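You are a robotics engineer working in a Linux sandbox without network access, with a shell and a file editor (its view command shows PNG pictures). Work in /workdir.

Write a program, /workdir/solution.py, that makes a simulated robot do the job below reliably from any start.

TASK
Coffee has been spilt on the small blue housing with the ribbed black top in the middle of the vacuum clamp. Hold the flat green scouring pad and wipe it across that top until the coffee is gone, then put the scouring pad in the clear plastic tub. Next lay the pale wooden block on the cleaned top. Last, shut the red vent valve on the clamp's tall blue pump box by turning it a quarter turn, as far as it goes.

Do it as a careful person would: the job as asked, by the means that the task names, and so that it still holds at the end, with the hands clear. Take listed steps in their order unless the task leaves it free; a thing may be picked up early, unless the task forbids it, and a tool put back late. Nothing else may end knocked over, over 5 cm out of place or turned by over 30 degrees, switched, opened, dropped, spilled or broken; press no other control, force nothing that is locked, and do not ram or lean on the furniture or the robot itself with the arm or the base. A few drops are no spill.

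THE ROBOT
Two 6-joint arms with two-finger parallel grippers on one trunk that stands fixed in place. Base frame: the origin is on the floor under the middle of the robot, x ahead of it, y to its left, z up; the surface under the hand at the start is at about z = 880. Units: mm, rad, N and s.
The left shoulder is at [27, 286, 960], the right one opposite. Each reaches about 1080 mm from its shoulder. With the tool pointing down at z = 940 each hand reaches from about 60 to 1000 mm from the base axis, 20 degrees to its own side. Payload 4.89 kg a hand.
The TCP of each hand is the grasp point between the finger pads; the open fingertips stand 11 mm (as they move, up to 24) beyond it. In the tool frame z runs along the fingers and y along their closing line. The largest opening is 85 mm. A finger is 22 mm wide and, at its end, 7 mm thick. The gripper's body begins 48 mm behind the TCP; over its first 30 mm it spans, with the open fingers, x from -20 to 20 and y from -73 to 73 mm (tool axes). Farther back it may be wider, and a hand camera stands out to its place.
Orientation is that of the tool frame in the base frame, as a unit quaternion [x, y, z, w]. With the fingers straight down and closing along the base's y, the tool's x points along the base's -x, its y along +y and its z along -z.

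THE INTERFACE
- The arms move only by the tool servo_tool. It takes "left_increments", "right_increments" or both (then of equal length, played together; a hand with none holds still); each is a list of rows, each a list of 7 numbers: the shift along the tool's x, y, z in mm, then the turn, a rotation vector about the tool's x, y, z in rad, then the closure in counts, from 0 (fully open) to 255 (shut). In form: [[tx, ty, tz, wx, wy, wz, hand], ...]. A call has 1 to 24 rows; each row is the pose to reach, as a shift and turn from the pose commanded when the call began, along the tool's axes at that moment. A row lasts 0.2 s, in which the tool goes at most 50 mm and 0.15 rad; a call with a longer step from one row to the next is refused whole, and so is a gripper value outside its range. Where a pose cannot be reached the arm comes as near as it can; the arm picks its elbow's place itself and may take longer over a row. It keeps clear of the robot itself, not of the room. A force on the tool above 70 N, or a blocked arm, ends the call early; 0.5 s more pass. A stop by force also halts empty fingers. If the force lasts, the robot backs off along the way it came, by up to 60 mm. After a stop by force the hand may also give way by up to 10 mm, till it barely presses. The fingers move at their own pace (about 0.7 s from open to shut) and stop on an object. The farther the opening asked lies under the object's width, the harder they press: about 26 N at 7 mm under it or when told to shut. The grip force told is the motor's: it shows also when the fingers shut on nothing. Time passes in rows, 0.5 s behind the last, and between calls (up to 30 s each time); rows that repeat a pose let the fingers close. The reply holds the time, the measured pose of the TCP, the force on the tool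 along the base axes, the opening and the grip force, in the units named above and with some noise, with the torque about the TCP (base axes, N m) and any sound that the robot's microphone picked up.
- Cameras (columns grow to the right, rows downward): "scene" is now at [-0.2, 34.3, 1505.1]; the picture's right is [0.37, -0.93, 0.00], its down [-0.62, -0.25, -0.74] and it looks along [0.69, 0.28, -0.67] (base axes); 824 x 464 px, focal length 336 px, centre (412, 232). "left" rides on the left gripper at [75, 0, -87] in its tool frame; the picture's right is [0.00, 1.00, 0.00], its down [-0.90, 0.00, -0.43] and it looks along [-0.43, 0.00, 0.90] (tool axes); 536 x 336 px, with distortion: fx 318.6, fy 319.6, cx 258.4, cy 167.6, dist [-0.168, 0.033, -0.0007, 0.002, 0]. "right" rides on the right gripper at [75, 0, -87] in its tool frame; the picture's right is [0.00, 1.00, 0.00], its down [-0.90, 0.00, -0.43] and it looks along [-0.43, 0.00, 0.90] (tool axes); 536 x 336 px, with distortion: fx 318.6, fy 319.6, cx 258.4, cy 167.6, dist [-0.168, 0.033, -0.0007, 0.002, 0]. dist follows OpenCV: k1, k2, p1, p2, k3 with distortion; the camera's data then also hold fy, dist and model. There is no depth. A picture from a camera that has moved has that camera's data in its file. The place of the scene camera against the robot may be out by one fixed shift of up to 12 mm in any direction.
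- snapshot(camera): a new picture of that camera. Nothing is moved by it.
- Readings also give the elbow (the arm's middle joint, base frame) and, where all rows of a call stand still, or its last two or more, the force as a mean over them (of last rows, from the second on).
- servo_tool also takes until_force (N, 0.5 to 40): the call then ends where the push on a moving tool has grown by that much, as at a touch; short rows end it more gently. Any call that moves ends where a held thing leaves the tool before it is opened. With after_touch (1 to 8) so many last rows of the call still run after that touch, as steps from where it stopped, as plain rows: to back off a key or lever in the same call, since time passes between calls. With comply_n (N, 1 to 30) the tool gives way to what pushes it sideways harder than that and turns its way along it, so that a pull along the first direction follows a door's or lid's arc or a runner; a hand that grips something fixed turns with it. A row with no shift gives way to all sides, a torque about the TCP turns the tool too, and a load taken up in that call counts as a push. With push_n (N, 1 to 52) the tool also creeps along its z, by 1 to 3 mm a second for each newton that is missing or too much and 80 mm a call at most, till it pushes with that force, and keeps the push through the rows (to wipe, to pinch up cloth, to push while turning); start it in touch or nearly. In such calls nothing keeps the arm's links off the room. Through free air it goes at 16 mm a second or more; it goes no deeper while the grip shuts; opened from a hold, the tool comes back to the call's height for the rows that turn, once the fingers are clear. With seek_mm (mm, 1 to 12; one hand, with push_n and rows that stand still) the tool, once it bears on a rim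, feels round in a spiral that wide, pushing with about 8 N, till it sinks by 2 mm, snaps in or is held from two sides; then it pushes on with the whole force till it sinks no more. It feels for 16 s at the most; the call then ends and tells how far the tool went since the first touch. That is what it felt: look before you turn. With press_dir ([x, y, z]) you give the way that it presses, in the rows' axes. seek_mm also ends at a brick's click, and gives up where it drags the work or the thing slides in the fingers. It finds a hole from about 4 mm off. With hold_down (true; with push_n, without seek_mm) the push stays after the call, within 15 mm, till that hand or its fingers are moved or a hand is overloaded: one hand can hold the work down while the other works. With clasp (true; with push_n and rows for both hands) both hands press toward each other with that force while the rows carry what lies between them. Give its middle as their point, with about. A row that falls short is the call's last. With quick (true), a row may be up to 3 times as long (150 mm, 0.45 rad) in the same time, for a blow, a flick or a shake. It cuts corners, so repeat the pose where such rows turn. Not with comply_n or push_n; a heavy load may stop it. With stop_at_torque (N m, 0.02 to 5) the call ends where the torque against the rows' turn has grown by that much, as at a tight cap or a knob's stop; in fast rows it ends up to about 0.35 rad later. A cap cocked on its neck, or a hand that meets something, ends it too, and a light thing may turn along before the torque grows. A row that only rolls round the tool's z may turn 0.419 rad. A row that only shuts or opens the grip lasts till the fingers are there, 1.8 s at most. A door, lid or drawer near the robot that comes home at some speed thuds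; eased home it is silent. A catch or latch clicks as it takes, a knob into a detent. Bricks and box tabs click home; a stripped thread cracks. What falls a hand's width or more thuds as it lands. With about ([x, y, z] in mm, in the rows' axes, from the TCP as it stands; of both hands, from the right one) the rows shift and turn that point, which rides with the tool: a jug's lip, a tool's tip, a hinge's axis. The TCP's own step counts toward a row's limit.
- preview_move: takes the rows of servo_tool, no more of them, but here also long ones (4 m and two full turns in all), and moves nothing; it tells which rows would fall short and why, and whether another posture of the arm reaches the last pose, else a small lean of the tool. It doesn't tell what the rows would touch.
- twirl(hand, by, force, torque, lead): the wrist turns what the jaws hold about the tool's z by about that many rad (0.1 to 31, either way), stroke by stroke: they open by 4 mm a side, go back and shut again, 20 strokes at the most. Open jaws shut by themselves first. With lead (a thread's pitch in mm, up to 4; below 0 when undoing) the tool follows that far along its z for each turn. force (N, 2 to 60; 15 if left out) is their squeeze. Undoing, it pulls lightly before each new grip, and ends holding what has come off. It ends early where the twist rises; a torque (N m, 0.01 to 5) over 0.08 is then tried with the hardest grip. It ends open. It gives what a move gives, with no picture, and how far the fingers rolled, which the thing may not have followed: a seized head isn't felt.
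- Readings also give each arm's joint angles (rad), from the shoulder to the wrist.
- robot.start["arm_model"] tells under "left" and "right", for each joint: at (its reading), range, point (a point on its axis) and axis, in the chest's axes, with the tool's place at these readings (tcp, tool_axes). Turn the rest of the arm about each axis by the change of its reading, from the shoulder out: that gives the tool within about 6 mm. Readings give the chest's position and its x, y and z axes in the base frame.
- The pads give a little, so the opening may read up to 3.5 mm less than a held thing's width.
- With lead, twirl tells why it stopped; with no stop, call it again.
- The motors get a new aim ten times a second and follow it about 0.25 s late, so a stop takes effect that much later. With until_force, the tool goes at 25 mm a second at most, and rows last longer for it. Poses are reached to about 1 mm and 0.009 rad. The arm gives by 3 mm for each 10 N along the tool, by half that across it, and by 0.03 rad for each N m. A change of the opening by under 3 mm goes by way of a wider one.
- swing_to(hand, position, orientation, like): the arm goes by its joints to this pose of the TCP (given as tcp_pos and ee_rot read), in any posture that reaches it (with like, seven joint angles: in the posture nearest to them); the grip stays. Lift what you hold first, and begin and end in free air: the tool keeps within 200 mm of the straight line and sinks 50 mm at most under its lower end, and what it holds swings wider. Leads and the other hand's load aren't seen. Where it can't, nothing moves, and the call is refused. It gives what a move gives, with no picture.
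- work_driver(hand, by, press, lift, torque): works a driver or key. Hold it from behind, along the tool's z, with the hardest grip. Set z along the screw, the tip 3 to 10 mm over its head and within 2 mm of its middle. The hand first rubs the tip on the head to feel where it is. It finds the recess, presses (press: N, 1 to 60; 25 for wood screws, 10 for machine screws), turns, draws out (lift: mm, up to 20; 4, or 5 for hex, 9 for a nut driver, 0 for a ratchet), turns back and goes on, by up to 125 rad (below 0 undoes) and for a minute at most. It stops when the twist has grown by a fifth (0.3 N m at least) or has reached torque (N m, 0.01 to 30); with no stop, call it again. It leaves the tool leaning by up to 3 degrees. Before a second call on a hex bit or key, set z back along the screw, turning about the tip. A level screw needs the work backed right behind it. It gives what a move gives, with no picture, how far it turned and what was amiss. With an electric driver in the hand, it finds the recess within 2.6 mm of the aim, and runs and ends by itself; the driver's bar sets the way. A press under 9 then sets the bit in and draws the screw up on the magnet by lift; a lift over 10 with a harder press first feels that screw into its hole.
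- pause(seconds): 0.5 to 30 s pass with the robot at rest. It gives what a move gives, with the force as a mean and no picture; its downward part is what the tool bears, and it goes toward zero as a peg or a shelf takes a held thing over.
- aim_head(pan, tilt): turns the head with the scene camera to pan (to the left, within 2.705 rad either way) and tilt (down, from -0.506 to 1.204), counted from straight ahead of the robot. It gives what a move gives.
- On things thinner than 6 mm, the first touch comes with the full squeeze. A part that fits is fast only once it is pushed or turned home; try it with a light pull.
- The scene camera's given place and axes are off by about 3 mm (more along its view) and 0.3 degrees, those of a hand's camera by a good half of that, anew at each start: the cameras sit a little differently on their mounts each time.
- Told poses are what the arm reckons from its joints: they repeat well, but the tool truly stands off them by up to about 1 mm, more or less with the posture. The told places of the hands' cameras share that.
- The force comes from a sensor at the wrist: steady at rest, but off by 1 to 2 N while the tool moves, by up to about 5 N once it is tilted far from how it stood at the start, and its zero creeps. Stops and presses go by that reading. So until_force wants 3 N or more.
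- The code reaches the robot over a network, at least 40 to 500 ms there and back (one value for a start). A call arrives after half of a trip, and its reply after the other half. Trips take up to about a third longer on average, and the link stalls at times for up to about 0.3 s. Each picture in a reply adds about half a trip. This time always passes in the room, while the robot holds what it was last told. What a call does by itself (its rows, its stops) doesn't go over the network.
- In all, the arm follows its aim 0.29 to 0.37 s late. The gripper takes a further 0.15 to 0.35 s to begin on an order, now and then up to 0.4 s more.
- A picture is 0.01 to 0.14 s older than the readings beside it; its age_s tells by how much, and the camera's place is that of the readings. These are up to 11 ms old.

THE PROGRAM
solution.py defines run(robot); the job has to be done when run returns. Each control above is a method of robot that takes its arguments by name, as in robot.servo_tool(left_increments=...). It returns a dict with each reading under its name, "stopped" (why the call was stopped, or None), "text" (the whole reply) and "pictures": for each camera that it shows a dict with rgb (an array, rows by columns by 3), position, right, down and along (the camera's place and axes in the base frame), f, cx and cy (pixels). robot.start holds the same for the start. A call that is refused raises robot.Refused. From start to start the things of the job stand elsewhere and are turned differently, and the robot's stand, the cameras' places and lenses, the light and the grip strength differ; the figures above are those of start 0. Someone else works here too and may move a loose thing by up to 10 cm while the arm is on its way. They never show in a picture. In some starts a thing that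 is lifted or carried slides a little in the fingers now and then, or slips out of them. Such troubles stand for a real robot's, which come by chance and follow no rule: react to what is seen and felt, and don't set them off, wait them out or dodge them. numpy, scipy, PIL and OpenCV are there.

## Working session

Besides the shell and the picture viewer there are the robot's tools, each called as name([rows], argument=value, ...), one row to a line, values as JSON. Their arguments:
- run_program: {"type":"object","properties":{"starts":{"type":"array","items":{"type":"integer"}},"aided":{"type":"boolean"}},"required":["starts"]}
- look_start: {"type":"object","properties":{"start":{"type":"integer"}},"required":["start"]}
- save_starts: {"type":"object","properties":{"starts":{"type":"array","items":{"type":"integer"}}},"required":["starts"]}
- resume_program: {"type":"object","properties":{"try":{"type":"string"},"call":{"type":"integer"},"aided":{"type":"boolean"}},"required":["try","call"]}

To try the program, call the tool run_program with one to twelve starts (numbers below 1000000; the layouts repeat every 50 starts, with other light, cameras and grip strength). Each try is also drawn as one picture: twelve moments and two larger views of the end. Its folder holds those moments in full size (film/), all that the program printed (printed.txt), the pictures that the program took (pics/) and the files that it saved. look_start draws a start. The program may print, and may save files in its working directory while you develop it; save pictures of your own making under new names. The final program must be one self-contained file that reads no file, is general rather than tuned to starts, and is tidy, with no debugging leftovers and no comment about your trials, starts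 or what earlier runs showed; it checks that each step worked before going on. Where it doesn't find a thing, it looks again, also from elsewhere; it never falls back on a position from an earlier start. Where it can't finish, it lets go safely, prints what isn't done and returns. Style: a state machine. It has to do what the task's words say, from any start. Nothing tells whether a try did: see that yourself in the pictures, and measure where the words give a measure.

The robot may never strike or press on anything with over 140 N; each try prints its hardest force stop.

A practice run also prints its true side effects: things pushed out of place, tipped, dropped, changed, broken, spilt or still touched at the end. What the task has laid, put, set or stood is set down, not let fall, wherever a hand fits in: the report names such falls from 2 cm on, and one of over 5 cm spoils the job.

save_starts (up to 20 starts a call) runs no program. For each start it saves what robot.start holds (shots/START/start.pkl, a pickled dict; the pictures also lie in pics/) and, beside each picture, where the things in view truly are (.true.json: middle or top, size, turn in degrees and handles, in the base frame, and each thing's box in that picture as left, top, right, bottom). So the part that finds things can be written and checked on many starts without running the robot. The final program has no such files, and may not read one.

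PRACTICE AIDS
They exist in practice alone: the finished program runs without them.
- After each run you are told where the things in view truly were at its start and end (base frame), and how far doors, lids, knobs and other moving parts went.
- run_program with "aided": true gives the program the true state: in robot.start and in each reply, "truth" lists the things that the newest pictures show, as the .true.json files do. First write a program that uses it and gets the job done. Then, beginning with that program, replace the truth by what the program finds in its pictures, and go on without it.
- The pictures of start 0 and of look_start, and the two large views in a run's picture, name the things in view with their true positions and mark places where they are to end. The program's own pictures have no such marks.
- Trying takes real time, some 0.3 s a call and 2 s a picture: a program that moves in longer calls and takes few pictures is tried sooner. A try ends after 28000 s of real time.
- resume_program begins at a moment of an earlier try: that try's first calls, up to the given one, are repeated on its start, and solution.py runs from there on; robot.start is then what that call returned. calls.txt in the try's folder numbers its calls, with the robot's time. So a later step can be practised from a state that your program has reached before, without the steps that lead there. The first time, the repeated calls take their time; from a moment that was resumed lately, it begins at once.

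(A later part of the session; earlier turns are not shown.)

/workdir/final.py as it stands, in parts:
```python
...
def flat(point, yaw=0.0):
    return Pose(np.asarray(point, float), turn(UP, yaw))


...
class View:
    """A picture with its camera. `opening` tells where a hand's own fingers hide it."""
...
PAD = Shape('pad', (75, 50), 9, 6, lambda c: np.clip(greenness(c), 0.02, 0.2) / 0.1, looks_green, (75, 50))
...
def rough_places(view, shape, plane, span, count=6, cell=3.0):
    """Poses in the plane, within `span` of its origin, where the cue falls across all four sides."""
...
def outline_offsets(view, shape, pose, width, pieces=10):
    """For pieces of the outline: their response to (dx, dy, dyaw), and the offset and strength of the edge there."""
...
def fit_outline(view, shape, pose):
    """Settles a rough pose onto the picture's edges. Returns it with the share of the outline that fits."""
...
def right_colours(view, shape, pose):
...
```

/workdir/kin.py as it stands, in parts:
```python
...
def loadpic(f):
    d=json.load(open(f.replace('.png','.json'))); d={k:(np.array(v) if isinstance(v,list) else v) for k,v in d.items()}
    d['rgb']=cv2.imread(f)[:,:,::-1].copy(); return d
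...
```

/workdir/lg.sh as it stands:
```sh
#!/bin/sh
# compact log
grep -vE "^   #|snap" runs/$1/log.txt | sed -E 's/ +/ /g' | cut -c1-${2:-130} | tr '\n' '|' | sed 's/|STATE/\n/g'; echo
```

View /workdir/pics/m.png

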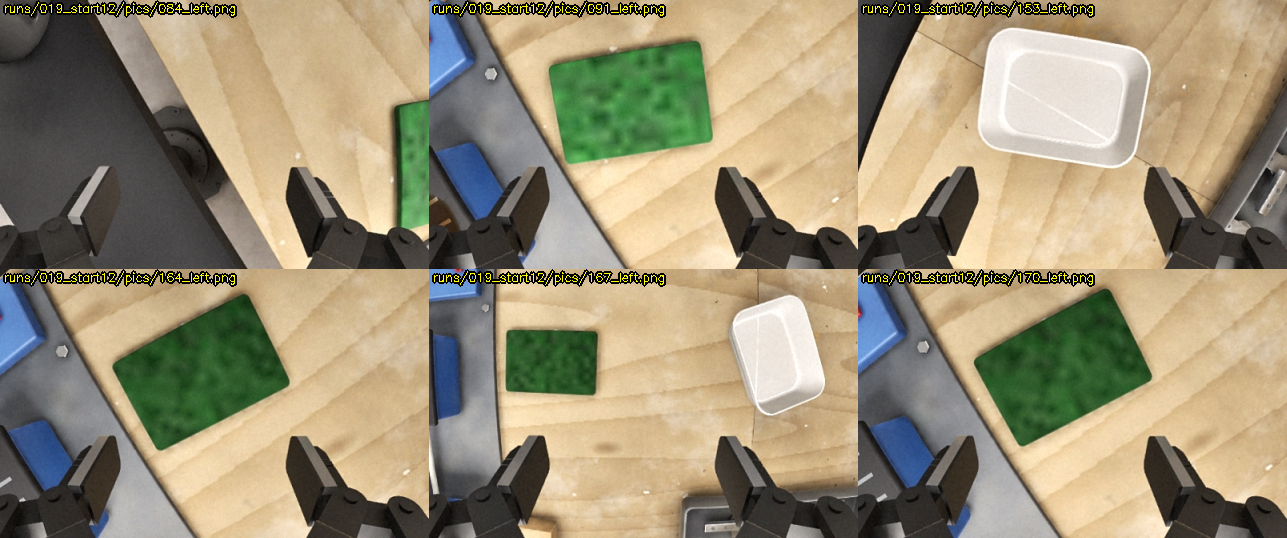

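```bash
cd /workdir && cat kin.py | head -60; cat > t1.py <<'E'
exec(open('final.py').read())
from kin import loadpic
for n in ('164','170','091'):
    v=View(loadpic(f'runs/019_start12/pics/{n}_left.png'),85)
    for pl in rough_places(v,PAD,flat([436,-34,889]),(150,150))[:2]:
        p,sh=fit_outline(v,PAD,pl); r,o,s=outline_offsets(v,PAD,p,3.0)
        print(n,p.p.round(1),sh,right_colours(v,PAD,p)); print(o.round(1)); print(s.round(1))
E
python3 t1.py
```

```text
import numpy as np, pickle, json, cv2
from scipy.spatial.transform import Rotation as Rot
M=pickle.load(open('/workdir/shots/0/start.pkl','rb'))['arm_model']
CH=np.array([0,0,960.])
def fk(h,q):
    m=M[h]; R=np.eye(3); t=np.zeros(3); pts=[];axs=[]
    for i in range(7):
        a=np.array(m['axis'][i]);p=np.array(m['point'][i])
        pts.append(R@p+t+CH);axs.append(R@a)
        if i==2: continue
        Q=Rot.from_rotvec(a/np.linalg.norm(a)*(q[i]-m['at'][i])).as_matrix()
        t=R@(p-Q@p)+t; R=R@Q
    return R@np.array(m['tcp'])+t+CH, R@np.array(m['tool_axes']).T, np.array(pts), np.array(axs)
def ik(h,p,R,q0,it=60):
    q=np.array(q0,float)
    for _ in range(it):
        P,Q,pts,axs=fk(h,q)
        e=np.r_[(p-P)/300,Rot.from_matrix(R@Q.T).as_rotvec()]
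        if np.linalg.norm(e)<1e-4: return q
        J=np.vstack([np.cross(axs,P-pts).T/300,axs.T])
        dq=J.T@np.linalg.solve(J@J.T+1e-4*np.eye(6),e)
        q+=dq*min(1,0.4/np.abs(dq).max())
    return None
def loadpic(f):
    d=json.load(open(f.replace('.png','.json'))); d={k:(np.array(v) if isinstance(v,list) else v) for k,v in d.items()}
    d['rgb']=cv2.imread(f)[:,:,::-1].copy(); return d
def ray(c,u,v):
    if 'dist' in c:
        K=np.array([[c['f'],0,c['cx']],[0,c['fy'],c['cy']],[0,0,1]])
        x,y=cv2.undistortPoints(np.array([[[u,v]]],float),K,np.array(c['dist'],float))[0,0]
    else: x,y=(u-c['cx'])/c['f'],(v-c['cy'])/c['f']
    return c['along']+x*c['right']+y*c['down']
def hit(c,u,v,z):
    d=ray(c,u,v); return c['position']+d*(z-c['position'][2])/d[2]
164 [434. -37. 889.] 0.0 True
[-3.2 -3.2 -3.2 -3.2 -3.2 -3.2 -3.2 -3.2 -3.2 -3.2 -2.5 -2.5 -2.5 -2.5
 -2.5 -2.3 -2.3 -2.5 -2.5 -2.8 -3.2 -3.2 -3.2 -3.2 -3.2 -3.2 -3.2 -3.
 -3.2 -3.2 -2.8 -2.5 -2.5 -2.5 -2.5 -2.5 -2.5 -2.5 -2.5 -2.5]
[2.3 2.2 2.4 2.2 2.3 2.5 2.1 2.2 2.4 2.4 2.2 2.4 2.2 2.  2.3 2.5 2.4 2.
 2.3 2.  2.2 2.4 2.2 2.1 2.  2.  2.1 2.5 1.9 2.1 2.2 2.3 2.4 2.4 2.4 2.1
 2.2 2.3 2.4 2.1]
164 [434.1 -36.9 889. ] 0.0 True
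[-3.2 -3.2 -3.2 -3.2 -3.2 -3.2 -3.2 -3.2 -3.2 -3.2 -2.5 -2.5 -2.5 -2.5
 -2.5 -2.3 -2.3 -2.5 -2.5 -2.8 -3.2 -3.2 -3.2 -3.2 -3.2 -3.2 -3.2 -3.
 -3.2 -3.2 -2.8 -2.5 -2.5 -2.5 -2.5 -2.5 -2.5 -2.5 -2.5 -2.5]
[2.3 2.2 2.4 2.2 2.3 2.5 2.1 2.2 2.4 2.4 2.2 2.4 2.2 2.  2.3 2.5 2.4 2.
 2.3 2.  2.2 2.4 2.2 2.1 2.  2.  2.1 2.5 1.9 2.1 2.2 2.3 2.4 2.4 2.4 2.1
 2.2 2.4 2.4 2.1]
170 [434.1 -37.  889. ] 0.0 True
[-3.2 -3.2 -3.2 -3.2 -3.2 -3.2 -3.2 -3.2 -3.2 -3.5 -2.8 -2.5 -2.5 -2.5
 -2.5 -2.3 -2.5 -2.5 -2.5 -2.8 -3.2 -3.2 -3.2 -3.2 -3.2 -3.2 -3.2 -3.
 -3.2 -3.2 -2.8 -2.5 -2.5 -2.5 -2.3 -2.5 -2.5 -2.5 -2.5 -2.8]
[2.4 2.2 2.3 2.3 2.4 2.5 2.1 2.2 2.3 2.4 2.1 2.4 2.1 2.  2.3 2.5 2.3 2.2
 2.2 2.  2.1 2.4 2.3 2.1 2.  2.1 2.2 2.5 2.  2.3 2.1 2.3 2.4 2.4 2.4 2.1
 2.2 2.3 2.4 2.2]
170 [434.1 -37.  889. ] 0.0 True
[-3.2 -3.2 -3.2 -3.2 -3.2 -3.2 -3.2 -3.2 -3.2 -3.2 -2.8 -2.5 -2.5 -2.5
 -2.5 -2.3 -2.5 -2.5 -2.5 -2.8 -3.5 -3.2 -3.5 -3.2 -3.2 -3.2 -3.2 -3.2
 -3.2 -3.5 -2.8 -2.5 -2.5 -2.5 -2.3 -2.5 -2.5 -2.5 -2.5 -2.8]
[2.4 2.2 2.3 2.3 2.4 2.5 2.1 2.2 2.3 2.4 2.1 2.4 2.1 2.  2.3 2.5 2.3 2.2
 2.2 2.  2.1 2.4 2.3 2.1 2.  2.1 2.2 2.5 2.  2.3 2.1 2.3 2.4 2.4 2.4 2.1
 2.2 2.3 2.4 2.2]
091 [439.6 -37.9 889. ] 1.0 True
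[-3.  -3.  -2.8 -3.  -3.  -3.  -3.  -2.8 -2.8 -3.  -2.3 -2.  -2.  -2.3
 -2.3 -2.  -2.  -2.3 -2.3 -2.3 -3.  -3.  -3.  -3.  -3.  -3.  -2.8 -2.8
 -3.  -3.  -2.3 -2.  -2.3 -2.3 -2.3 -2.3 -2.3 -2.  -2.  -2.3]
[2.4 2.3 2.2 2.2 2.  2.1 2.4 2.4 2.4 2.4 2.3 2.4 2.3 2.3 2.1 2.5 2.4 2.3
 2.3 2.2 2.2 2.3 2.3 2.3 2.4 2.  2.  2.2 2.  2.2 2.1 2.3 2.1 2.3 2.2 2.
 2.1 2.1 2.2 2.2]
091 [439.6 -37.9 889. ] 1.0 True
[-3.  -3.  -3.  -3.  -3.  -3.  -3.  -2.8 -2.8 -3.  -2.3 -2.  -2.  -2.3
 -2.3 -2.  -2.  -2.3 -2.3 -2.3 -3.  -3.  -3.  -3.  -3.  -3.  -2.8 -2.8
 -3.  -3.  -2.3 -2.  -2.3 -2.3 -2.3 -2.3 -2.3 -2.3 -2.3 -2.3]
[2.4 2.3 2.2 2.2 2.  2.1 2.4 2.5 2.4 2.4 2.3 2.4 2.3 2.3 2.1 2.5 2.4 2.3
 2.2 2.2 2.2 2.3 2.3 2.3 2.4 2.  2.  2.2 2.  2.2 2.1 2.3 2.1 2.3 2.2 2.
 2.1 2.1 2.2 2.2]
```

```bash
cd /workdir && grep -nE "#(4[4-9]|5[0-9]|6[0-2]|8[0-8]) " runs/019_start4/log.txt | cut -c1-190; echo; grep -nE "#(5[0-9]|6[0-2]|11[4-9]) " runs/019_start12/log.txt | cut -c1-190
```

```text
55:   #45 t61.6 l n11  [235.5, 2.0, 997.5] F [0.9, 0.2, 0.1] w 60.4  
56:  #46 snap left pad [306.0, 46.0, 885.0] y84.0 t0 blk [417.0, 50.0, 898.0] y87.0 t0 tub [572.0, 186.0, 905.0] y155.0 t0
58:   #47 t66.7 l n21 {'until_force': 6} [235.3, 1.7, 892.1] F [0.2, -0.4, 0.5] w 60.4  
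59:   #48 t69.1 l n8 {'until_force': 6} [274.6, -1.3, 892.6] F [0.6, 0.1, 0.2] w 60.4  
60:   #49 t72.0 l n10  [292.3, -4.8, 958.5] F [0.7, -0.5, 0.3] w 60.4  
61:   #50 t73.9 l n6  [275.3, -2.0, 940.9] F [1.0, -0.1, 0.4] w 11.6  
62:   #51 t75.4 l n4 {'until_force': 8} [290.9, -3.1, 929.0] F [0.7, -0.9, 0.6] w 11.9  
63:   #52 t77.4 l n1  [291.6, -3.0, 931.7] F [1.4, 0.0, 4.9] w 5.9  
65:   #53 t78.7 l n3  [306.7, -3.6, 968.4] F [0.0, 0.1, 0.6] w 5.0  
66:STATE wipe #53 t78.7
67:   #54 t83.1 l n18  [457.9, -113.3, 1060.0] F [-0.8, 0.9, 0.5] w 4.3  
68:   #55 t87.0 r n16  [508.9, -430.5, 1195.5] F [0.0, -0.7, -0.3] w 85.1  
69:  #56 snap right pad [509.0, -153.0, 1033.0] y2.0 t34 blk [423.0, 50.0, 898.0] y86.0 t0 tub [572.0, 186.0, 905.0] y155.0 t0
72:STATE regrip_pad #56 t87.0
73:   #57 t88.8 l n4  [457.5, -221.1, 1039.7] F [0.0, 1.4, 0.9] w 4.3  
74:   #58 t91.0 l n10 {'until_force': 3} [458.0, -221.4, 1021.5] F [-0.7, 1.0, 1.3] w 4.3 row 8 (left hand): the force on the tool changed by as much as w 
75:   #59 t92.4 l n1  [458.3, -221.8, 1021.9] F [-0.6, 0.9, 0.8] w 11.9  
76:   #60 t93.9 l n4 {'until_force': 8} [457.2, -237.4, 1011.6] F [0.1, 1.5, 1.5] w 11.9  
77:   #61 t95.2 l n1  [457.4, -237.8, 1013.1] F [0.0, 0.7, 4.7] w 6.9  
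79:   #62 t96.2 l n1  [457.3, -237.6, 1041.2] F [-0.7, 0.9, 1.0] w 7.6  
80:STATE wipe #62 t96.2
105:   #80 t127.7 l n1  [468.5, -121.7, 1032.8] F [-0.6, 0.1, 0.4] w 4.3  
106:STATE check_top #80 t127.7
107:   #81 t128.8 l n2  [462.6, -98.0, 1067.7] F [0.0, 0.3, 0.4] w 4.3  
108:  #82 snap right pad [509.0, -135.0, 1044.0] y2.0 t33 blk [423.0, 50.0, 898.0] y86.0 t0 tub [572.0, 186.0, 905.0] y155.0 t0
112:STATE stow_pad #82 t128.8
113:   #84 t132.0 l n24  [514.1, -62.0, 1075.7] F [-0.5, 0.5, 0.7] w 0.0 row 12 (left hand): the held thing left the tool; the commanded  heard: thud stopped in row 12 (left hand
115:   #85 t133.3 l n1  [514.0, -62.2, 1075.6] F [0.0, 0.7, 0.8] w 20.1  
116:STATE check_tub #85 t133.3
117:   #87 t137.8 l n13  [573.4, 143.2, 1064.0] F [-0.3, -1.0, -0.5] w 85.1  
118:  #88 snap left pad [563.0, -136.0, 894.0] y1.0 t0 blk [423.0, 50.0, 898.0] y86.0 t0 tub [572.0, 186.0, 905.0] y155.0 t0
120:STATE find_pad #88 t137.8

64:   #51 t93.8 l n11  [203.0, 71.7, 997.7] F [1.6, -1.1, 0.6] w 60.5  
65:  #52 snap left pad [246.0, 158.0, 885.0] y-104.0 t0 blk [790.0, -76.0, 898.0] y-5.0 t0 tub [426.0, 315.0, 905.0] y-159.0 t0
67:   #53 t99.8 l n22 {'until_force': 6} [203.9, 71.9, 892.5] F [0.8, -2.0, 1.5] w 60.5  
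68:   #54 t102.6 l n9 {'until_force': 6} [212.3, 111.2, 892.0] F [0.6, -1.6, 0.9] w 60.5  
69:   #55 t105.5 l n10  [219.9, 137.1, 986.9] F [1.2, -0.6, 0.8] w 60.5  
70:   #56 t107.7 l n6  [215.1, 119.6, 969.9] F [1.3, -0.8, 0.9] w 11.5  
71:   #57 t109.7 l n5 {'until_force': 8} [218.8, 136.3, 958.0] F [1.7, -1.8, 2.0] w 11.5  
72:   #58 t111.3 l n1  [218.8, 136.3, 958.4] F [1.4, -0.6, 2.5] w 4.4  
74:   #59 t112.9 l n3  [234.3, 136.4, 998.0] F [0.6, -1.4, 0.3] w 4.8  
75:STATE wipe #59 t112.9
76:   #60 t118.7 l n24  [406.3, -37.7, 1093.4] F [-0.6, 0.1, -1.5] w 4.8  
77:   #61 t121.9 l n19  [435.9, -82.2, 1100.9] F [-1.4, 0.5, -1.6] w 0.0 row 12 (left hand): the held thing left the tool; the commanded  
79:   #62 t123.5 l n1  [436.4, -82.1, 1100.8] F [-2.2, 0.7, -2.0] w 19.9  
80:STATE find_pad #62 t123.5
144:   #114 t237.6 l n1  [461.1, -131.7, 1031.4] F [-2.7, 1.1, -1.5] w 4.4  
145:STATE check_top #114 t237.6
146:   #115 t238.9 l n2  [456.1, -108.7, 1062.1] F [-2.3, 0.9, -1.6] w 4.4  
147:  #116 snap right pad [458.0, -141.0, 1040.0] y0.0 t35 blk [790.0, -76.0, 898.0] y-5.0 t0 tub [426.0, 315.0, 905.0] y-159.0 t0
151:STATE stow_pad #116 t238.9
152:   #118 t245.7 l n24  [429.9, 22.4, 1075.0] F [-1.9, 0.3, 0.3] w 0.0  
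154:   #119 t247.5 l n1  [429.8, 22.3, 1075.2] F [-1.7, 0.8, -0.2] w 19.9  
155:STATE check_tub #119 t247.5
```

```bash
cd /workdir && ./lg.sh 019_start7 100 | cut -c1-400; for s in 6 23; do ./lg.sh 019_start$s 100 | cut -c1-400 | head -12; done
```

```text
STATE survey #0 t0.0| locate control strip (287.1,-197.0,910.0) 1.4 q0.12 | locate pad (351.6,26.2,889.0) 39.1 q1.00 ERR [-1.4 11.2 -0.5]| locate tub (450.3,398.0,930.0) 165.5 q1.00 ERR [ 0.3 11. 0. ]| locate block (364.6,232.4,916.0) 153.2 q0.90 ERR [-0.4 9.4 0. ]| locate ribbed top (457.3,-208.1,965.0) 90.0 q1.00 ERR [-0.7 1.9 0. ]| locate ribbed top (456.4,-209.2,965.0) 90.0 q1.00 ERR [-1.6 0.8
 map_bench #10 t16.3| locate block (361.8,221.0,916.0) 152.9 q0.95 ERR [-3.2 -2. 0. ]| locate tub (448.2,384.7,930.0) 165.6 q1.00 ERR [-1.8 -2.3 0. ]| locate tub (449.8,388.1,930.0) 165.6 q1.00 ERR [-0.2 1.1 0. ]| bench_edge 227.6086480370443
 find_pad #23 t34.0| locate pad (350.8,14.8,889.0) 39.1 q1.00 ERR [-2.2 -0.2 -0.5]
 slide_pad #26 t37.0| plan_push face -141 d75 shift [-25. -12. 0.]| pad_lies_at True|SETBACK Setback the pad met something
 map_bench #34 t51.3| locate block (363.1,222.9,916.0) 152.9 q1.00 ERR [-1.9 -0.1 0. ]| locate tub (448.5,386.8,930.0) 165.6 q1.00 ERR [-1.5 -0.2 0. ]| locate tub (447.4,386.3,930.0) 165.6 q1.00 ERR [-2.6 -0.7 0. ]| bench_edge 226.6086480370443
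 find_pad #46 t65.4| locate pad (328.8,3.3,889.0) 38.4 q1.00 ERR [-2.2 0.3 -0.5]
 slide_pad #49 t67.7| plan_push face -142 d75 shift [-22. -12. 0.]| pad_lies_at True|SETBACK Setback the pad met something
 map_bench #57 t84.8| locate block (362.7,223.1,916.0) 152.8 q1.00 ERR [-2.3 0.1 0. ]| locate tub (447.9,387.0,930.0) 165.6 q1.00 ERR [-2.1 -0. 0. ]| locate tub (448.1,386.6,930.0) 165.6 q1.00 ERR [-1.9 -0.4 0. ]| bench_edge 226.6086480370443
 find_pad #69 t98.8| locate pad (312.1,2.9,889.0) 37.7 q0.97 ERR [-1.9 -0.1 -0.5]
 slide_pad #72 t101.1| plan_push face -142 d75 shift [-42. -18. 0.]| pad_lies_at True|SETBACK Setback the pad met something
 map_bench #80 t118.0| locate block (362.3,222.9,916.0) 152.9 q1.00 ERR [-2.7 -0.1 0. ]| locate tub (448.0,386.8,930.0) 165.6 q1.00 ERR [-2. -0.2 0. ]| locate tub (447.7,386.8,930.0) 165.6 q1.00 ERR [-2.3 -0.2 0. ]| bench_edge 227.1086480370443
 find_pad #92 t131.9| locate pad (295.8,2.3,889.0) 36.6 q0.88 ERR [-2.2 0.3 -0.5]
 slide_pad #95 t134.2| plan_push face -143 d75 shift [-31. -12. 0.]| pad_lies_at True|SETBACK Setback the pad met something
 map_bench #103 t151.0| locate block (362.7,223.1,916.0) 152.9 q1.00 ERR [-2.3 0.1 0. ]| locate tub (447.7,387.3,930.0) 165.6 q1.00 ERR [-2.3 0.3 0. ]| locate tub (448.0,386.9,930.0) 165.6 q1.00 ERR [-2. -0.1 0. ]| bench_edge 227.1086480370443
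 find_pad #115 t165.0| locate pad (280.3,2.0,889.0) 36.2 q0.82 ERR [-2.7 0. -0.5]
 slide_pad #118 t167.2| plan_push face -144 d75 shift [-27. -12. 0.]| pad_lies_at True
 find_pad #125 t181.8| locate pad (250.6,-12.7,889.0) 35.8 q0.95 ERR [-3.4 -0.7 -0.5]
 slide_pad #128 t183.9| plan_push face 36 d75 shift [51. 54. 0.]| pad_lies_at True
 find_pad #135 t197.9| locate pad (305.1,31.2,889.0) 36.7 q0.97 ERR [-2.9 0.2 -0.5]
 slide_pad #138 t200.4| plan_push face 127 d50 shift [-52. 72. 0.]| pad_lies_at True| pad_lies_at True
 find_pad #147 t217.6| locate pad (252.3,104.2,889.0) 36.1 q0.97 ERR [-2.7 0.2 -0.5]
 take_pad #150 t219.9| pad_lies_at True| HELD d75 [-0. 4.5 53. ] turn 0.1 cam [-0.3 -2.6 -0.1] [-0.6 -0.5 -0.2]
 wipe #160 t240.3| locate pad (456.1,-71.9,1057.8) -89.4 q0.80 ERR [0.1 0.7 0.1]| HELD d75 [-1.3 4.5 58.5] turn 0.5 cam [-0.3 -2.6 -0.1] [-0.6 -0.5 -0.2]
 check_top #172 t270.9| locate pad (456.4,-68.0,1059.0) -90.2 q0.75 ERR [-0.6 1.5 0.4]| HELD d75 [-1.4 4.5 59.8] turn 0.5 cam [-0.3 -2.6 -0.1] [-0.6 -0.5 -0.2]| coffee_area 0
 stow_pad #174 t272.1| locate tub (447.7,385.7,930.0) 165.7 q1.00 ERR [-2.3 -1.3 0. ]
 check_tub #184 t301.6
 take_block #187 t305.3| locate block (362.8,222.8,916.0) 152.9 q1.00 ERR [-2.2 -0.2 0. ]
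 lay_block #196 t322.8
 check_block #203 t336.9| locate block (457.8,-206.7,1001.0) 0.7 q0.97 ERR [-1.2 1.3 0. ]
 turn_valve #207 t346.2| locate_valve (722.1,-258.7,1061.0) -45.7
 check_valve #217 t369.7| locate_valve (722.5,-258.4,1061.0) 45.4
 clear_hands #220 t374.6|
STATE survey #0 t0.0| locate control strip (282.5,-166.5,910.0) 0.3 q0.03 | locate pad (311.6,310.7,889.0) 117.0 q1.00 ERR [-6.4 -6.3 -0.5]| locate tub (536.7,343.1,930.0) -0.1 q1.00 ERR [-6.3 -5.9 0. ]| locate block (508.8,89.5,916.0) 143.6 q1.00 ERR [-7.2 -6.5 0. ]| locate ribbed top (457.2,-163.1,965.0) 0.1 q1.00 ERR [-0.8 -3.1 0. ]| locate ribbed top (456.6,-159.6,965.0) 0.1 q1.00 ERR [-1.4 0.
 map_bench #10 t19.8| locate block (517.1,94.3,916.0) 143.4 q1.00 ERR [ 1.1 -1.7 0. ]| locate tub (544.3,348.0,930.0) 0.0 q1.00 ERR [ 1.3 -1. 0. ]| locate tub (544.2,349.6,930.0) -0.0 q1.00 ERR [1.2 0.6 0. ]| bench_edge 228.20114059505067
 find_pad #23 t43.0| locate pad (318.8,316.6,889.0) 117.3 q1.00 ERR [ 0.8 -0.4 -0.5]
 slide_pad #26 t46.3| plan_push face 117 d75 shift [-59. 222. 0.]| pad_lies_at False
 find_pad #30 t58.6| locate pad (367.2,369.6,889.0) 119.8 q0.94 ERR [ 1.2 -0.4 -0.5]| locate pad (366.7,369.4,889.0) 119.8 q1.00 ERR [ 0.7 -0.6 -0.5]
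 slide_pad #36 t65.2| plan_push face -60 d75 shift [ 20. -66. 0.]| pad_lies_at True
 find_pad #43 t82.1| locate pad (395.1,308.0,889.0) 119.2 q1.00 ERR [ 1.1 -1. -0.5]
 slide_pad #46 t85.4| plan_push face 119 d75 shift [-51. 54. 0.]| pad_lies_at True
 find_pad #53 t102.1| locate pad (356.1,366.7,889.0) 120.9 q1.00 ERR [ 1.1 -0.3 -0.5]
 slide_pad #56 t104.8| plan_push face 121 d75 shift [-102. 168. 0.]| pad_lies_at True|SETBACK Setback the fingers met something beside the pad
 map_bench #61 t116.4| locate block (516.9,95.4,916.0) 143.4 q1.00 ERR [ 0.9 -0.6 0. ]| locate tub (539.5,359.6,930.0) 169.2 q1.00 ERR [ 0.5 -0.4 -0. ]| locate tub (539.7,360.1,930.0) 169.3 q1.00 ERR [ 0.7 0.1 -0. ]| bench_edge 228.20114059505067
 find_pad #74 t140.2| locate pad (356.1,366.9,889.0) 120.9 q1.00 ERR [ 1.1 -0.1 -0.5]
STATE survey #0 t0.0| locate control strip (281.5,-211.1,910.0) 4.3 q0.30 | locate pad (344.6,404.1,889.0) 96.0 q1.00 ERR [-2.4 -3.9 -0.5]| locate tub (543.0,519.2,930.0) 1.6 q1.00 ERR [-2. -3.8 0. ]| locate block (407.7,177.0,916.0) 76.4 q0.92 ERR [-4.3 -4. 0. ]| locate ribbed top (456.9,-210.0,965.0) -0.1 q1.00 ERR [-1.1 0. 0. ]| locate ribbed top (459.1,-209.9,965.0) -0.1 q1.00 ERR [1.1 0.1 0. 
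 map_bench #10 t18.2| locate block (411.1,180.9,916.0) 76.4 q1.00 ERR [-0.9 -0.1 0. ]| locate tub (545.0,521.5,930.0) 1.3 q1.00 ERR [ 0. -1.5 0. ]| locate tub (544.8,525.9,930.0) 1.4 q1.00 ERR [-0.2 2.9 0. ]| bench_edge 229.54489907864564
 find_pad #23 t40.0| locate pad (347.9,408.8,889.0) 95.8 q1.00 ERR [ 0.9 0.8 -0.5]
 slide_pad #26 t43.6| plan_push face 96 d75 shift [-20. 96. 0.]| pad_lies_at True| pad_lies_at True
 find_pad #35 t61.3| locate pad (335.8,506.0,889.0) 95.4 q1.00 ERR [ 0.8 -0. -0.5]
 slide_pad #38 t64.8| plan_push face -175 d50 shift [-92. -6. 0.]| pad_lies_at True| pad_lies_at True
 find_pad #47 t81.8| locate pad (244.1,497.5,889.0) 95.7 q0.95 ERR [ 1.1 0.5 -0.5]
 take_pad #50 t84.1|SETBACK Setback stopped in row 4 (left hand): the arm was blocked (upper arm on something outside); 
 find_pad #53 t92.3| locate pad (239.0,515.5,889.0) 95.3 q0.97 ERR [1. 0.5 0.5]
 take_pad #56 t97.2|SETBACK Setback stopped in row 21 (left hand): the arm was blocked (upper arm on something outside);
 find_pad #58 t103.0| locate pad (235.5,528.8,889.0) 94.6 q1.00 ERR [ 0.5 -0.2 0.5]
 take_pad #61 t108.8| pad_lies_at False
```

```bash
cd /workdir && grep -E "#(2[7-9]|3[0-4]|5[0-7]|7[5-9]|12[0-5]) " runs/019_start7/log.txt | cut -c1-200; echo; grep -E "#(2[7-9]|3[0]|5[6-9]|6[01]) " runs/019_start6/log.txt | cut -c1-200
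```

```text
   #28 t40.3 l n5  [425.3, 75.0, 982.2] F [1.1, -0.1, -1.0] w 68.3  
   #29 t44.5 l n17 {'until_force': 5.0} [424.2, 74.6, 899.7] F [0.0, -0.5, -0.1] w 68.3  
  #30 snap left pad [353.0, 15.0, 885.0] y-141.0 t0 blk [365.0, 223.0, 898.0] y153.0 t0 tub [450.0, 387.0, 905.0] y166.0 t0
   #31 t46.1 l n3  [417.2, 68.9, 899.6] F [0.1, 0.9, 0.1] w 68.3  
   #32 t48.1 l n6 {'until_force': 8} [396.9, 59.9, 900.0] F [0.6, -0.7, -0.2] w 68.3 row 6 (left hand): the force on the tool changed by as much as w 
   #33 t49.1 l n1  [401.0, 62.9, 899.0] F [0.3, 0.0, -0.5] w 68.3  
   #34 t51.3 l n7  [401.1, 62.7, 982.4] F [-0.3, 0.1, -0.5] w 68.3  
STATE map_bench #34 t51.3
   #51 t74.2 l n21  [404.1, 61.9, 982.4] F [-0.2, 0.7, 0.0] w 68.3  
   #52 t78.4 l n17 {'until_force': 5.0} [403.4, 61.8, 899.6] F [-0.3, -0.2, -0.7] w 68.3  
  #53 snap left pad [331.0, 3.0, 885.0] y-141.0 t0 blk [365.0, 223.0, 898.0] y153.0 t0 tub [450.0, 387.0, 905.0] y166.0 t0
   #54 t80.0 l n3  [396.0, 57.2, 899.2] F [1.3, 1.0, 0.4] w 68.3  
   #55 t81.7 l n6 {'until_force': 8} [385.5, 51.8, 899.4] F [0.4, -0.3, 0.2] w 68.3 row 5 (left hand): the force on the tool changed by as much as w 
   #56 t82.7 l n1  [389.3, 53.8, 899.3] F [0.0, -0.3, -0.7] w 68.3  
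   #57 t84.8 l n7  [389.4, 53.8, 981.8] F [0.2, -0.2, -0.9] w 68.3  
STATE map_bench #57 t84.8
   #75 t111.7 l n17 {'until_force': 5.0} [387.5, 60.7, 899.4] F [0.3, -0.3, -0.1] w 68.3  
  #76 snap left pad [314.0, 3.0, 885.0] y-142.0 t0 blk [365.0, 223.0, 898.0] y153.0 t0 tub [450.0, 387.0, 905.0] y166.0 t0
   #77 t113.3 l n3  [380.4, 56.0, 899.4] F [0.7, 3.2, -0.9] w 68.3  
   #78 t114.8 l n10 {'until_force': 8} [369.7, 51.7, 900.3] F [-0.2, -0.3, -0.7] w 68.3 row 5 (left hand): the force on the tool changed by as much as w 
   #79 t115.8 l n1  [373.8, 53.4, 899.2] F [-0.1, 0.3, -0.8] w 68.3  
   #120 t172.8 l n16  [357.3, 59.1, 982.8] F [-0.1, -0.5, 0.1] w 68.3  
   #121 t177.1 l n17 {'until_force': 5.0} [356.3, 58.0, 899.6] F [0.4, 0.3, 0.3] w 68.3  
  #122 snap left pad [283.0, 2.0, 885.0] y-144.0 t0 blk [365.0, 223.0, 898.0] y153.0 t0 tub [450.0, 387.0, 905.0] y166.0 t0
   #123 t178.7 l n3  [350.7, 53.6, 899.7] F [1.9, 2.9, 0.0] w 68.3  
   #124 t180.8 l n7 {'until_force': 8} [321.9, 40.2, 899.3] F [0.3, 0.0, 0.2] w 68.3  
   #125 t181.8 l n1  [325.2, 42.0, 899.3] F [0.4, 0.2, -0.4] w 68.3  
STATE find_pad #125 t181.8

   #28 t54.1 l n21  [363.5, 232.1, 982.4] F [0.0, 0.1, 0.1] w 68.5  
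   #29 t58.6 l n17 {'until_force': 5.0} [361.8, 232.1, 899.2] F [0.3, -0.1, 0.1] w 68.5  
  #30 snap left pad [366.0, 370.0, 885.0] y-60.0 t0 blk [516.0, 96.0, 898.0] y143.0 t0 tub [543.0, 349.0, 905.0] y180.0 t0
STATE find_pad #30 t58.6
  #56 snap left pad [355.0, 367.0, 885.0] y-59.0 t0 blk [516.0, 96.0, 898.0] y143.0 t0 tub [538.0, 360.0, 905.0] y169.0 t0
STATE slide_pad #56 t104.8
   #58 t108.8 l n4  [404.0, 288.3, 982.1] F [0.1, 0.0, -0.5] w 68.5  
   #59 t113.3 l n17 {'until_force': 5.0} [403.0, 288.1, 905.8] F [0.0, 0.3, 0.1] w 68.5 row 17 (left hand): the force on the tool changed by as much as  
  #60 snap left pad [355.0, 367.0, 885.0] y-59.0 t0 blk [516.0, 96.0, 898.0] y143.0 t0 tub [539.0, 360.0, 905.0] y169.0 t0
   #61 t116.4 l n7  [403.0, 288.5, 982.7] F [0.0, 0.1, -0.2] w 68.5  
STATE map_bench #61 t116.4
```

```bash
cd /workdir && python3 layouts.py
```

```text
0 xe280 pod-160 pad 460,170,171  tub 365,391,-28  cut 774,148,-127  
1 xe330 pod-210 pad 389,108,-176  tub 525,329,31  cut 755,115,-13  
2 xe280 pod-160 pad 542,144,103  tub 565,362,84  cut 845,88,-158  
3 xe330 pod-210 pad 398,178,24  tub 607,329,-167  cut 759,52,-3  
4 xe280 pod-260 pad 320,163,90  tub 572,186,155  cut 417,50,87  
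5 xe280 pod-160 pad 432,87,103  tub 507,293,179  cut 796,58,94  
6 xe230 pod-160 pad 318,317,-63  tub 543,349,180  cut 516,96,143  
7 xe230 pod-210 pad 353,15,-141  tub 450,387,166  cut 365,223,153  
8 xe330 pod-160 pad 394,156,57  tub 645,320,178  cut 550,66,65  
9 xe280 pod-210 pad 419,343,83  tub 669,131,177  cut 517,88,-84  
10 xe330 pod-160 pad 412,103,-61  tub 488,481,-65  cut 773,57,115  
11 xe280 pod-210 pad 346,114,-35  tub 533,530,20  cut 527,117,114  
12 xe230 pod-260 pad 391,111,-103  tub 426,315,-159  cut 790,-76,-5  
13 xe230 pod-210 pad 353,120,-28  tub 434,543,22  cut 659,100,-45  
14 xe230 pod-160 pad 360,191,74  tub 371,413,-74  cut 543,212,21  
15 xe330 pod-210 pad 393,240,-26  tub 512,436,0  cut 651,49,-7  
16 xe330 pod-210 pad 396,33,-87  tub 408,398,68  cut 615,144,-151  
17 xe230 pod-260 pad 270,92,90  tub 495,362,-11  cut 431,110,51  
18 xe280 pod-210 pad 475,64,178  tub 520,557,8  cut 491,284,-3  
19 xe330 pod-210 pad 399,164,34  tub 492,574,114  cut 660,37,-14  
20 xe230 pod-160 pad 292,253,126  tub 486,526,170  cut 552,119,143  
21 xe330 pod-160 pad 580,71,90  tub 575,379,-46  cut 826,124,112  
22 xe230 pod-160 pad 439,262,104  tub 322,463,44  cut 689,137,-111  
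23 xe230 pod-210 pad 347,408,96  tub 545,523,2  cut 412,181,77  
24 xe230 pod-160 pad 337,377,-71  tub 517,648,-64  cut 626,146,-154  
25 xe330 pod-210 pad 418,172,54  tub 487,457,-173  cut 619,212,-48  
26 xe280 pod-160 pad 340,439,-82  tub 531,674,-157  cut 584,276,81  
27 xe330 pod-160 pad 619,58,85  tub 472,461,137  cut 811,50,145  
28 xe230 pod-160 pad 339,202,136  tub 546,336,30  cut 444,56,172  
29 xe280 pod-260 pad 345,12,178  tub 507,506,-90  cut 826,116,-174  
30 xe230 pod-210 pad 402,273,-4  tub 539,550,-28  cut 589,271,-72  
31 xe280 pod-260 pad 446,203,64  tub 534,545,83  cut 813,116,-7  
32 xe280 pod-260 pad 342,-1,51  tub 561,164,-159  cut 722,14,-97  
33 xe330 pod-260 pad 435,53,48  tub 427,256,-175  cut 783,23,-59  
34 xe330 pod-210 pad 451,237,-166  tub 635,425,14  cut 640,99,-153  
35 xe280 pod-160 pad 394,107,41  tub 417,395,-98  cut 721,153,122  
36 xe230 pod-210 pad 409,416,-176  tub 530,241,36  cut 560,37,70  
37 xe230 pod-210 pad 349,80,-119  tub 522,297,-19  cut 604,48,-29  
38 xe280 pod-260 pad 416,95,-162  tub 574,358,-134  cut 640,-35,101  
39 xe280 pod-260 pad 370,52,-130  tub 536,388,134  cut 788,10,142  
```

View /workdir/pics/layouts.png

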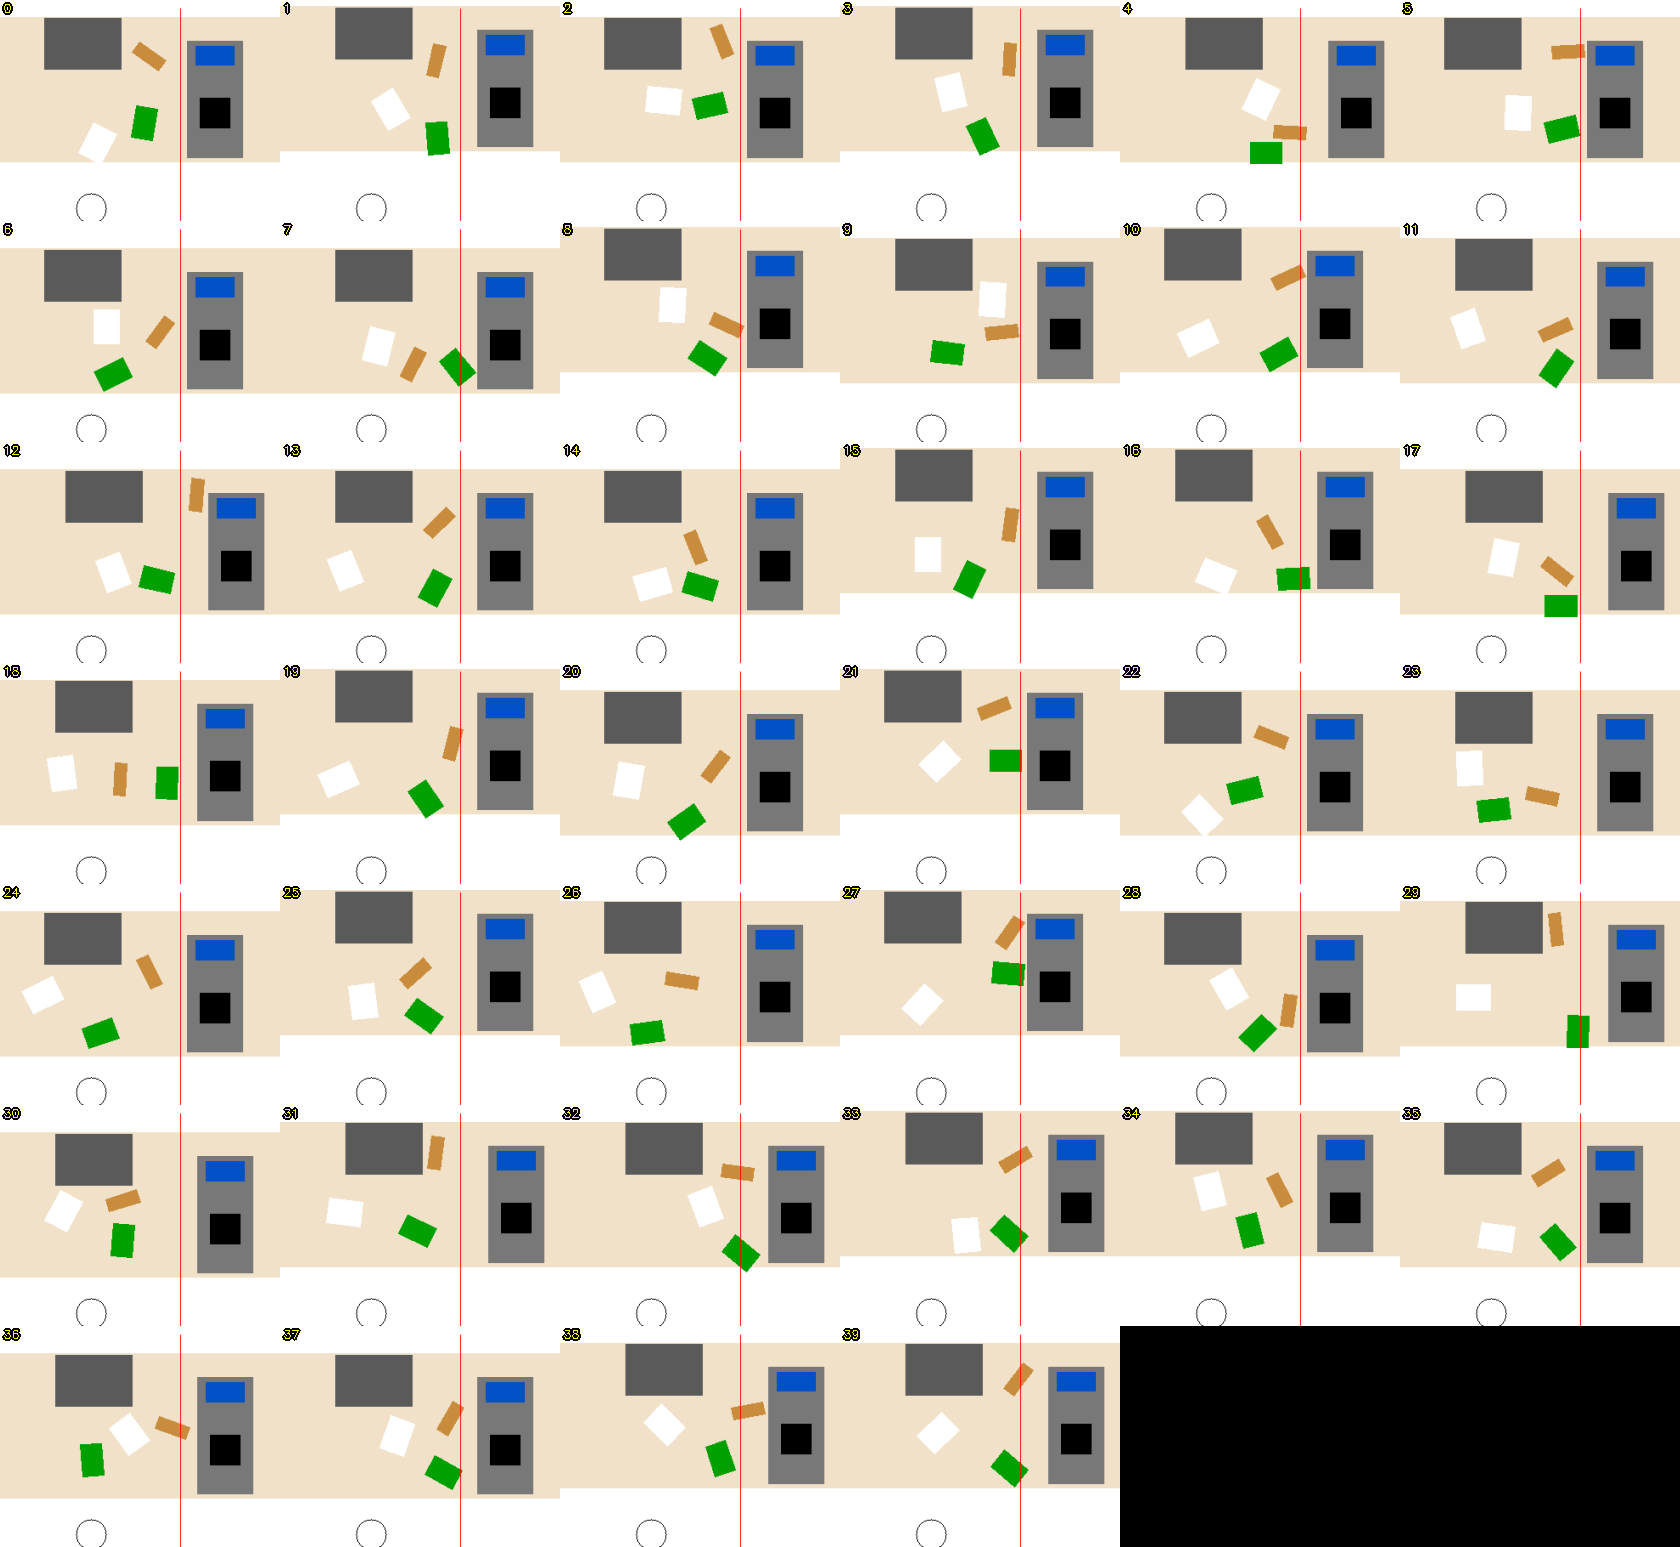

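```bash
cd /workdir && grep -E "#(4[7-9]|5[0-9]|6[0-9]) |SETB" runs/019_start23/log.txt | head -30| cut -c1-170; ls runs/019_start23/film; grep SETBACK runs/019_start6/log.txt | sort | uniq -c | cut -c1-150
```

```text
   #47 t81.8 l n1  [308.0, 505.6, 895.9] F [0.5, 0.4, 0.1] w 78.3  
STATE find_pad #47 t81.8
   #49 t84.1 l n6  [287.1, 499.7, 1023.5] F [-0.3, 0.4, -1.1] w 85.3  
  #50 snap left pad [243.0, 497.0, 885.0] y96.0 t0 blk [412.0, 181.0, 898.0] y77.0 t0 tub [545.0, 523.0, 905.0] y2.0 t0
STATE take_pad #50 t84.1
   #52 t90.8 l n24  [253.3, 566.5, 998.9] F [-1.6, -1.6, 0.0] w 60.5  
   #53 t92.3 l n7  [240.0, 571.9, 998.3] F [-1.5, -1.3, -0.1] w 60.5 row 4 (left hand): the arm was blocked (upper arm on something o 
SETBACK Setback stopped in row 4 (left hand): the arm was blocked (upper arm on something outside); the commanded pose is now the measured one
STATE find_pad #53 t92.3
   #55 t97.2 l n16  [266.4, 536.1, 1022.9] F [-0.5, 0.0, -0.7] w 85.3  
  #56 snap left pad [238.0, 515.0, 884.0] y96.0 t0 blk [412.0, 181.0, 898.0] y77.0 t0 tub [545.0, 523.0, 905.0] y2.0 t0
STATE take_pad #56 t97.2
   #58 t103.0 l n21  [218.3, 597.2, 998.2] F [-1.5, -1.3, -0.7] w 60.5 row 21 (left hand): the arm was blocked (upper arm on something  
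SETBACK Setback stopped in row 21 (left hand): the arm was blocked (upper arm on something outside); the commanded pose is now the measured one
STATE find_pad #58 t103.0
   #60 t108.8 l n21  [262.1, 554.2, 1023.3] F [-0.1, -0.8, -1.3] w 85.3  
  #61 snap left pad [235.0, 529.0, 884.0] y95.0 t0 blk [412.0, 181.0, 898.0] y77.0 t0 tub [545.0, 523.0, 905.0] y2.0 t0
STATE take_pad #61 t108.8
   #63 t115.1 l n21  [206.7, 618.3, 996.9] F [-1.3, -2.0, -0.3] w 60.5  
  #64 snap left pad [233.0, 534.0, 887.0] y93.0 t25 blk [412.0, 181.0, 898.0] y77.0 t0 tub [545.0, 523.0, 905.0] y2.0 t0
STATE find_pad #64 t115.1
   #66 t120.0 l n16  [235.6, 573.8, 1023.3] F [0.4, 0.3, -0.4] w 85.3  
  #67 snap left pad [236.0, 536.0, 885.0] y93.0 t0 blk [412.0, 181.0, 898.0] y77.0 t0 tub [545.0, 523.0, 905.0] y2.0 t0
STATE slide_pad #67 t120.0
   #69 t122.9 l n4  [232.8, 631.0, 982.1] F [0.1, -0.8, 0.3] w 68.5  
SETBACK Setback the pad is nowhere to be seen
SETBACK Setback the pad is nowhere to be seen
SETBACK Setback the pad is nowhere to be seen
SETBACK Setback the pad is nowhere to be seen
SETBACK Setback the pad is nowhere to be seen
00_0s.png
01_18s.png
02_41s.png
03_73s.png
04_103s.png
05_135s.png
06_167s.png
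07_205s.png
08_255s.png
09_321s.png
10_402s.png
11_468s.png
      2 SETBACK Dropped the fingers missed the pad
      1 SETBACK Setback stopped in row 20 (left hand): the arm was blocked (upper arm on something outside); the commanded pose is now the measured on
      1 SETBACK Setback stopped in row 21 (left hand): the arm was blocked (upper arm on something outside); the commanded pose is now the measured on
      1 SETBACK Setback stopped in row 21 (left hand): the arm was blocked; the commanded pose is now the measured one
      1 SETBACK Setback stopped in row 23 (left hand): the arm was blocked (upper arm on something outside); the commanded pose is now the measured on
      1 SETBACK Setback the fingers met something beside the pad
      5 SETBACK Setback the pad is nowhere to be seen
```

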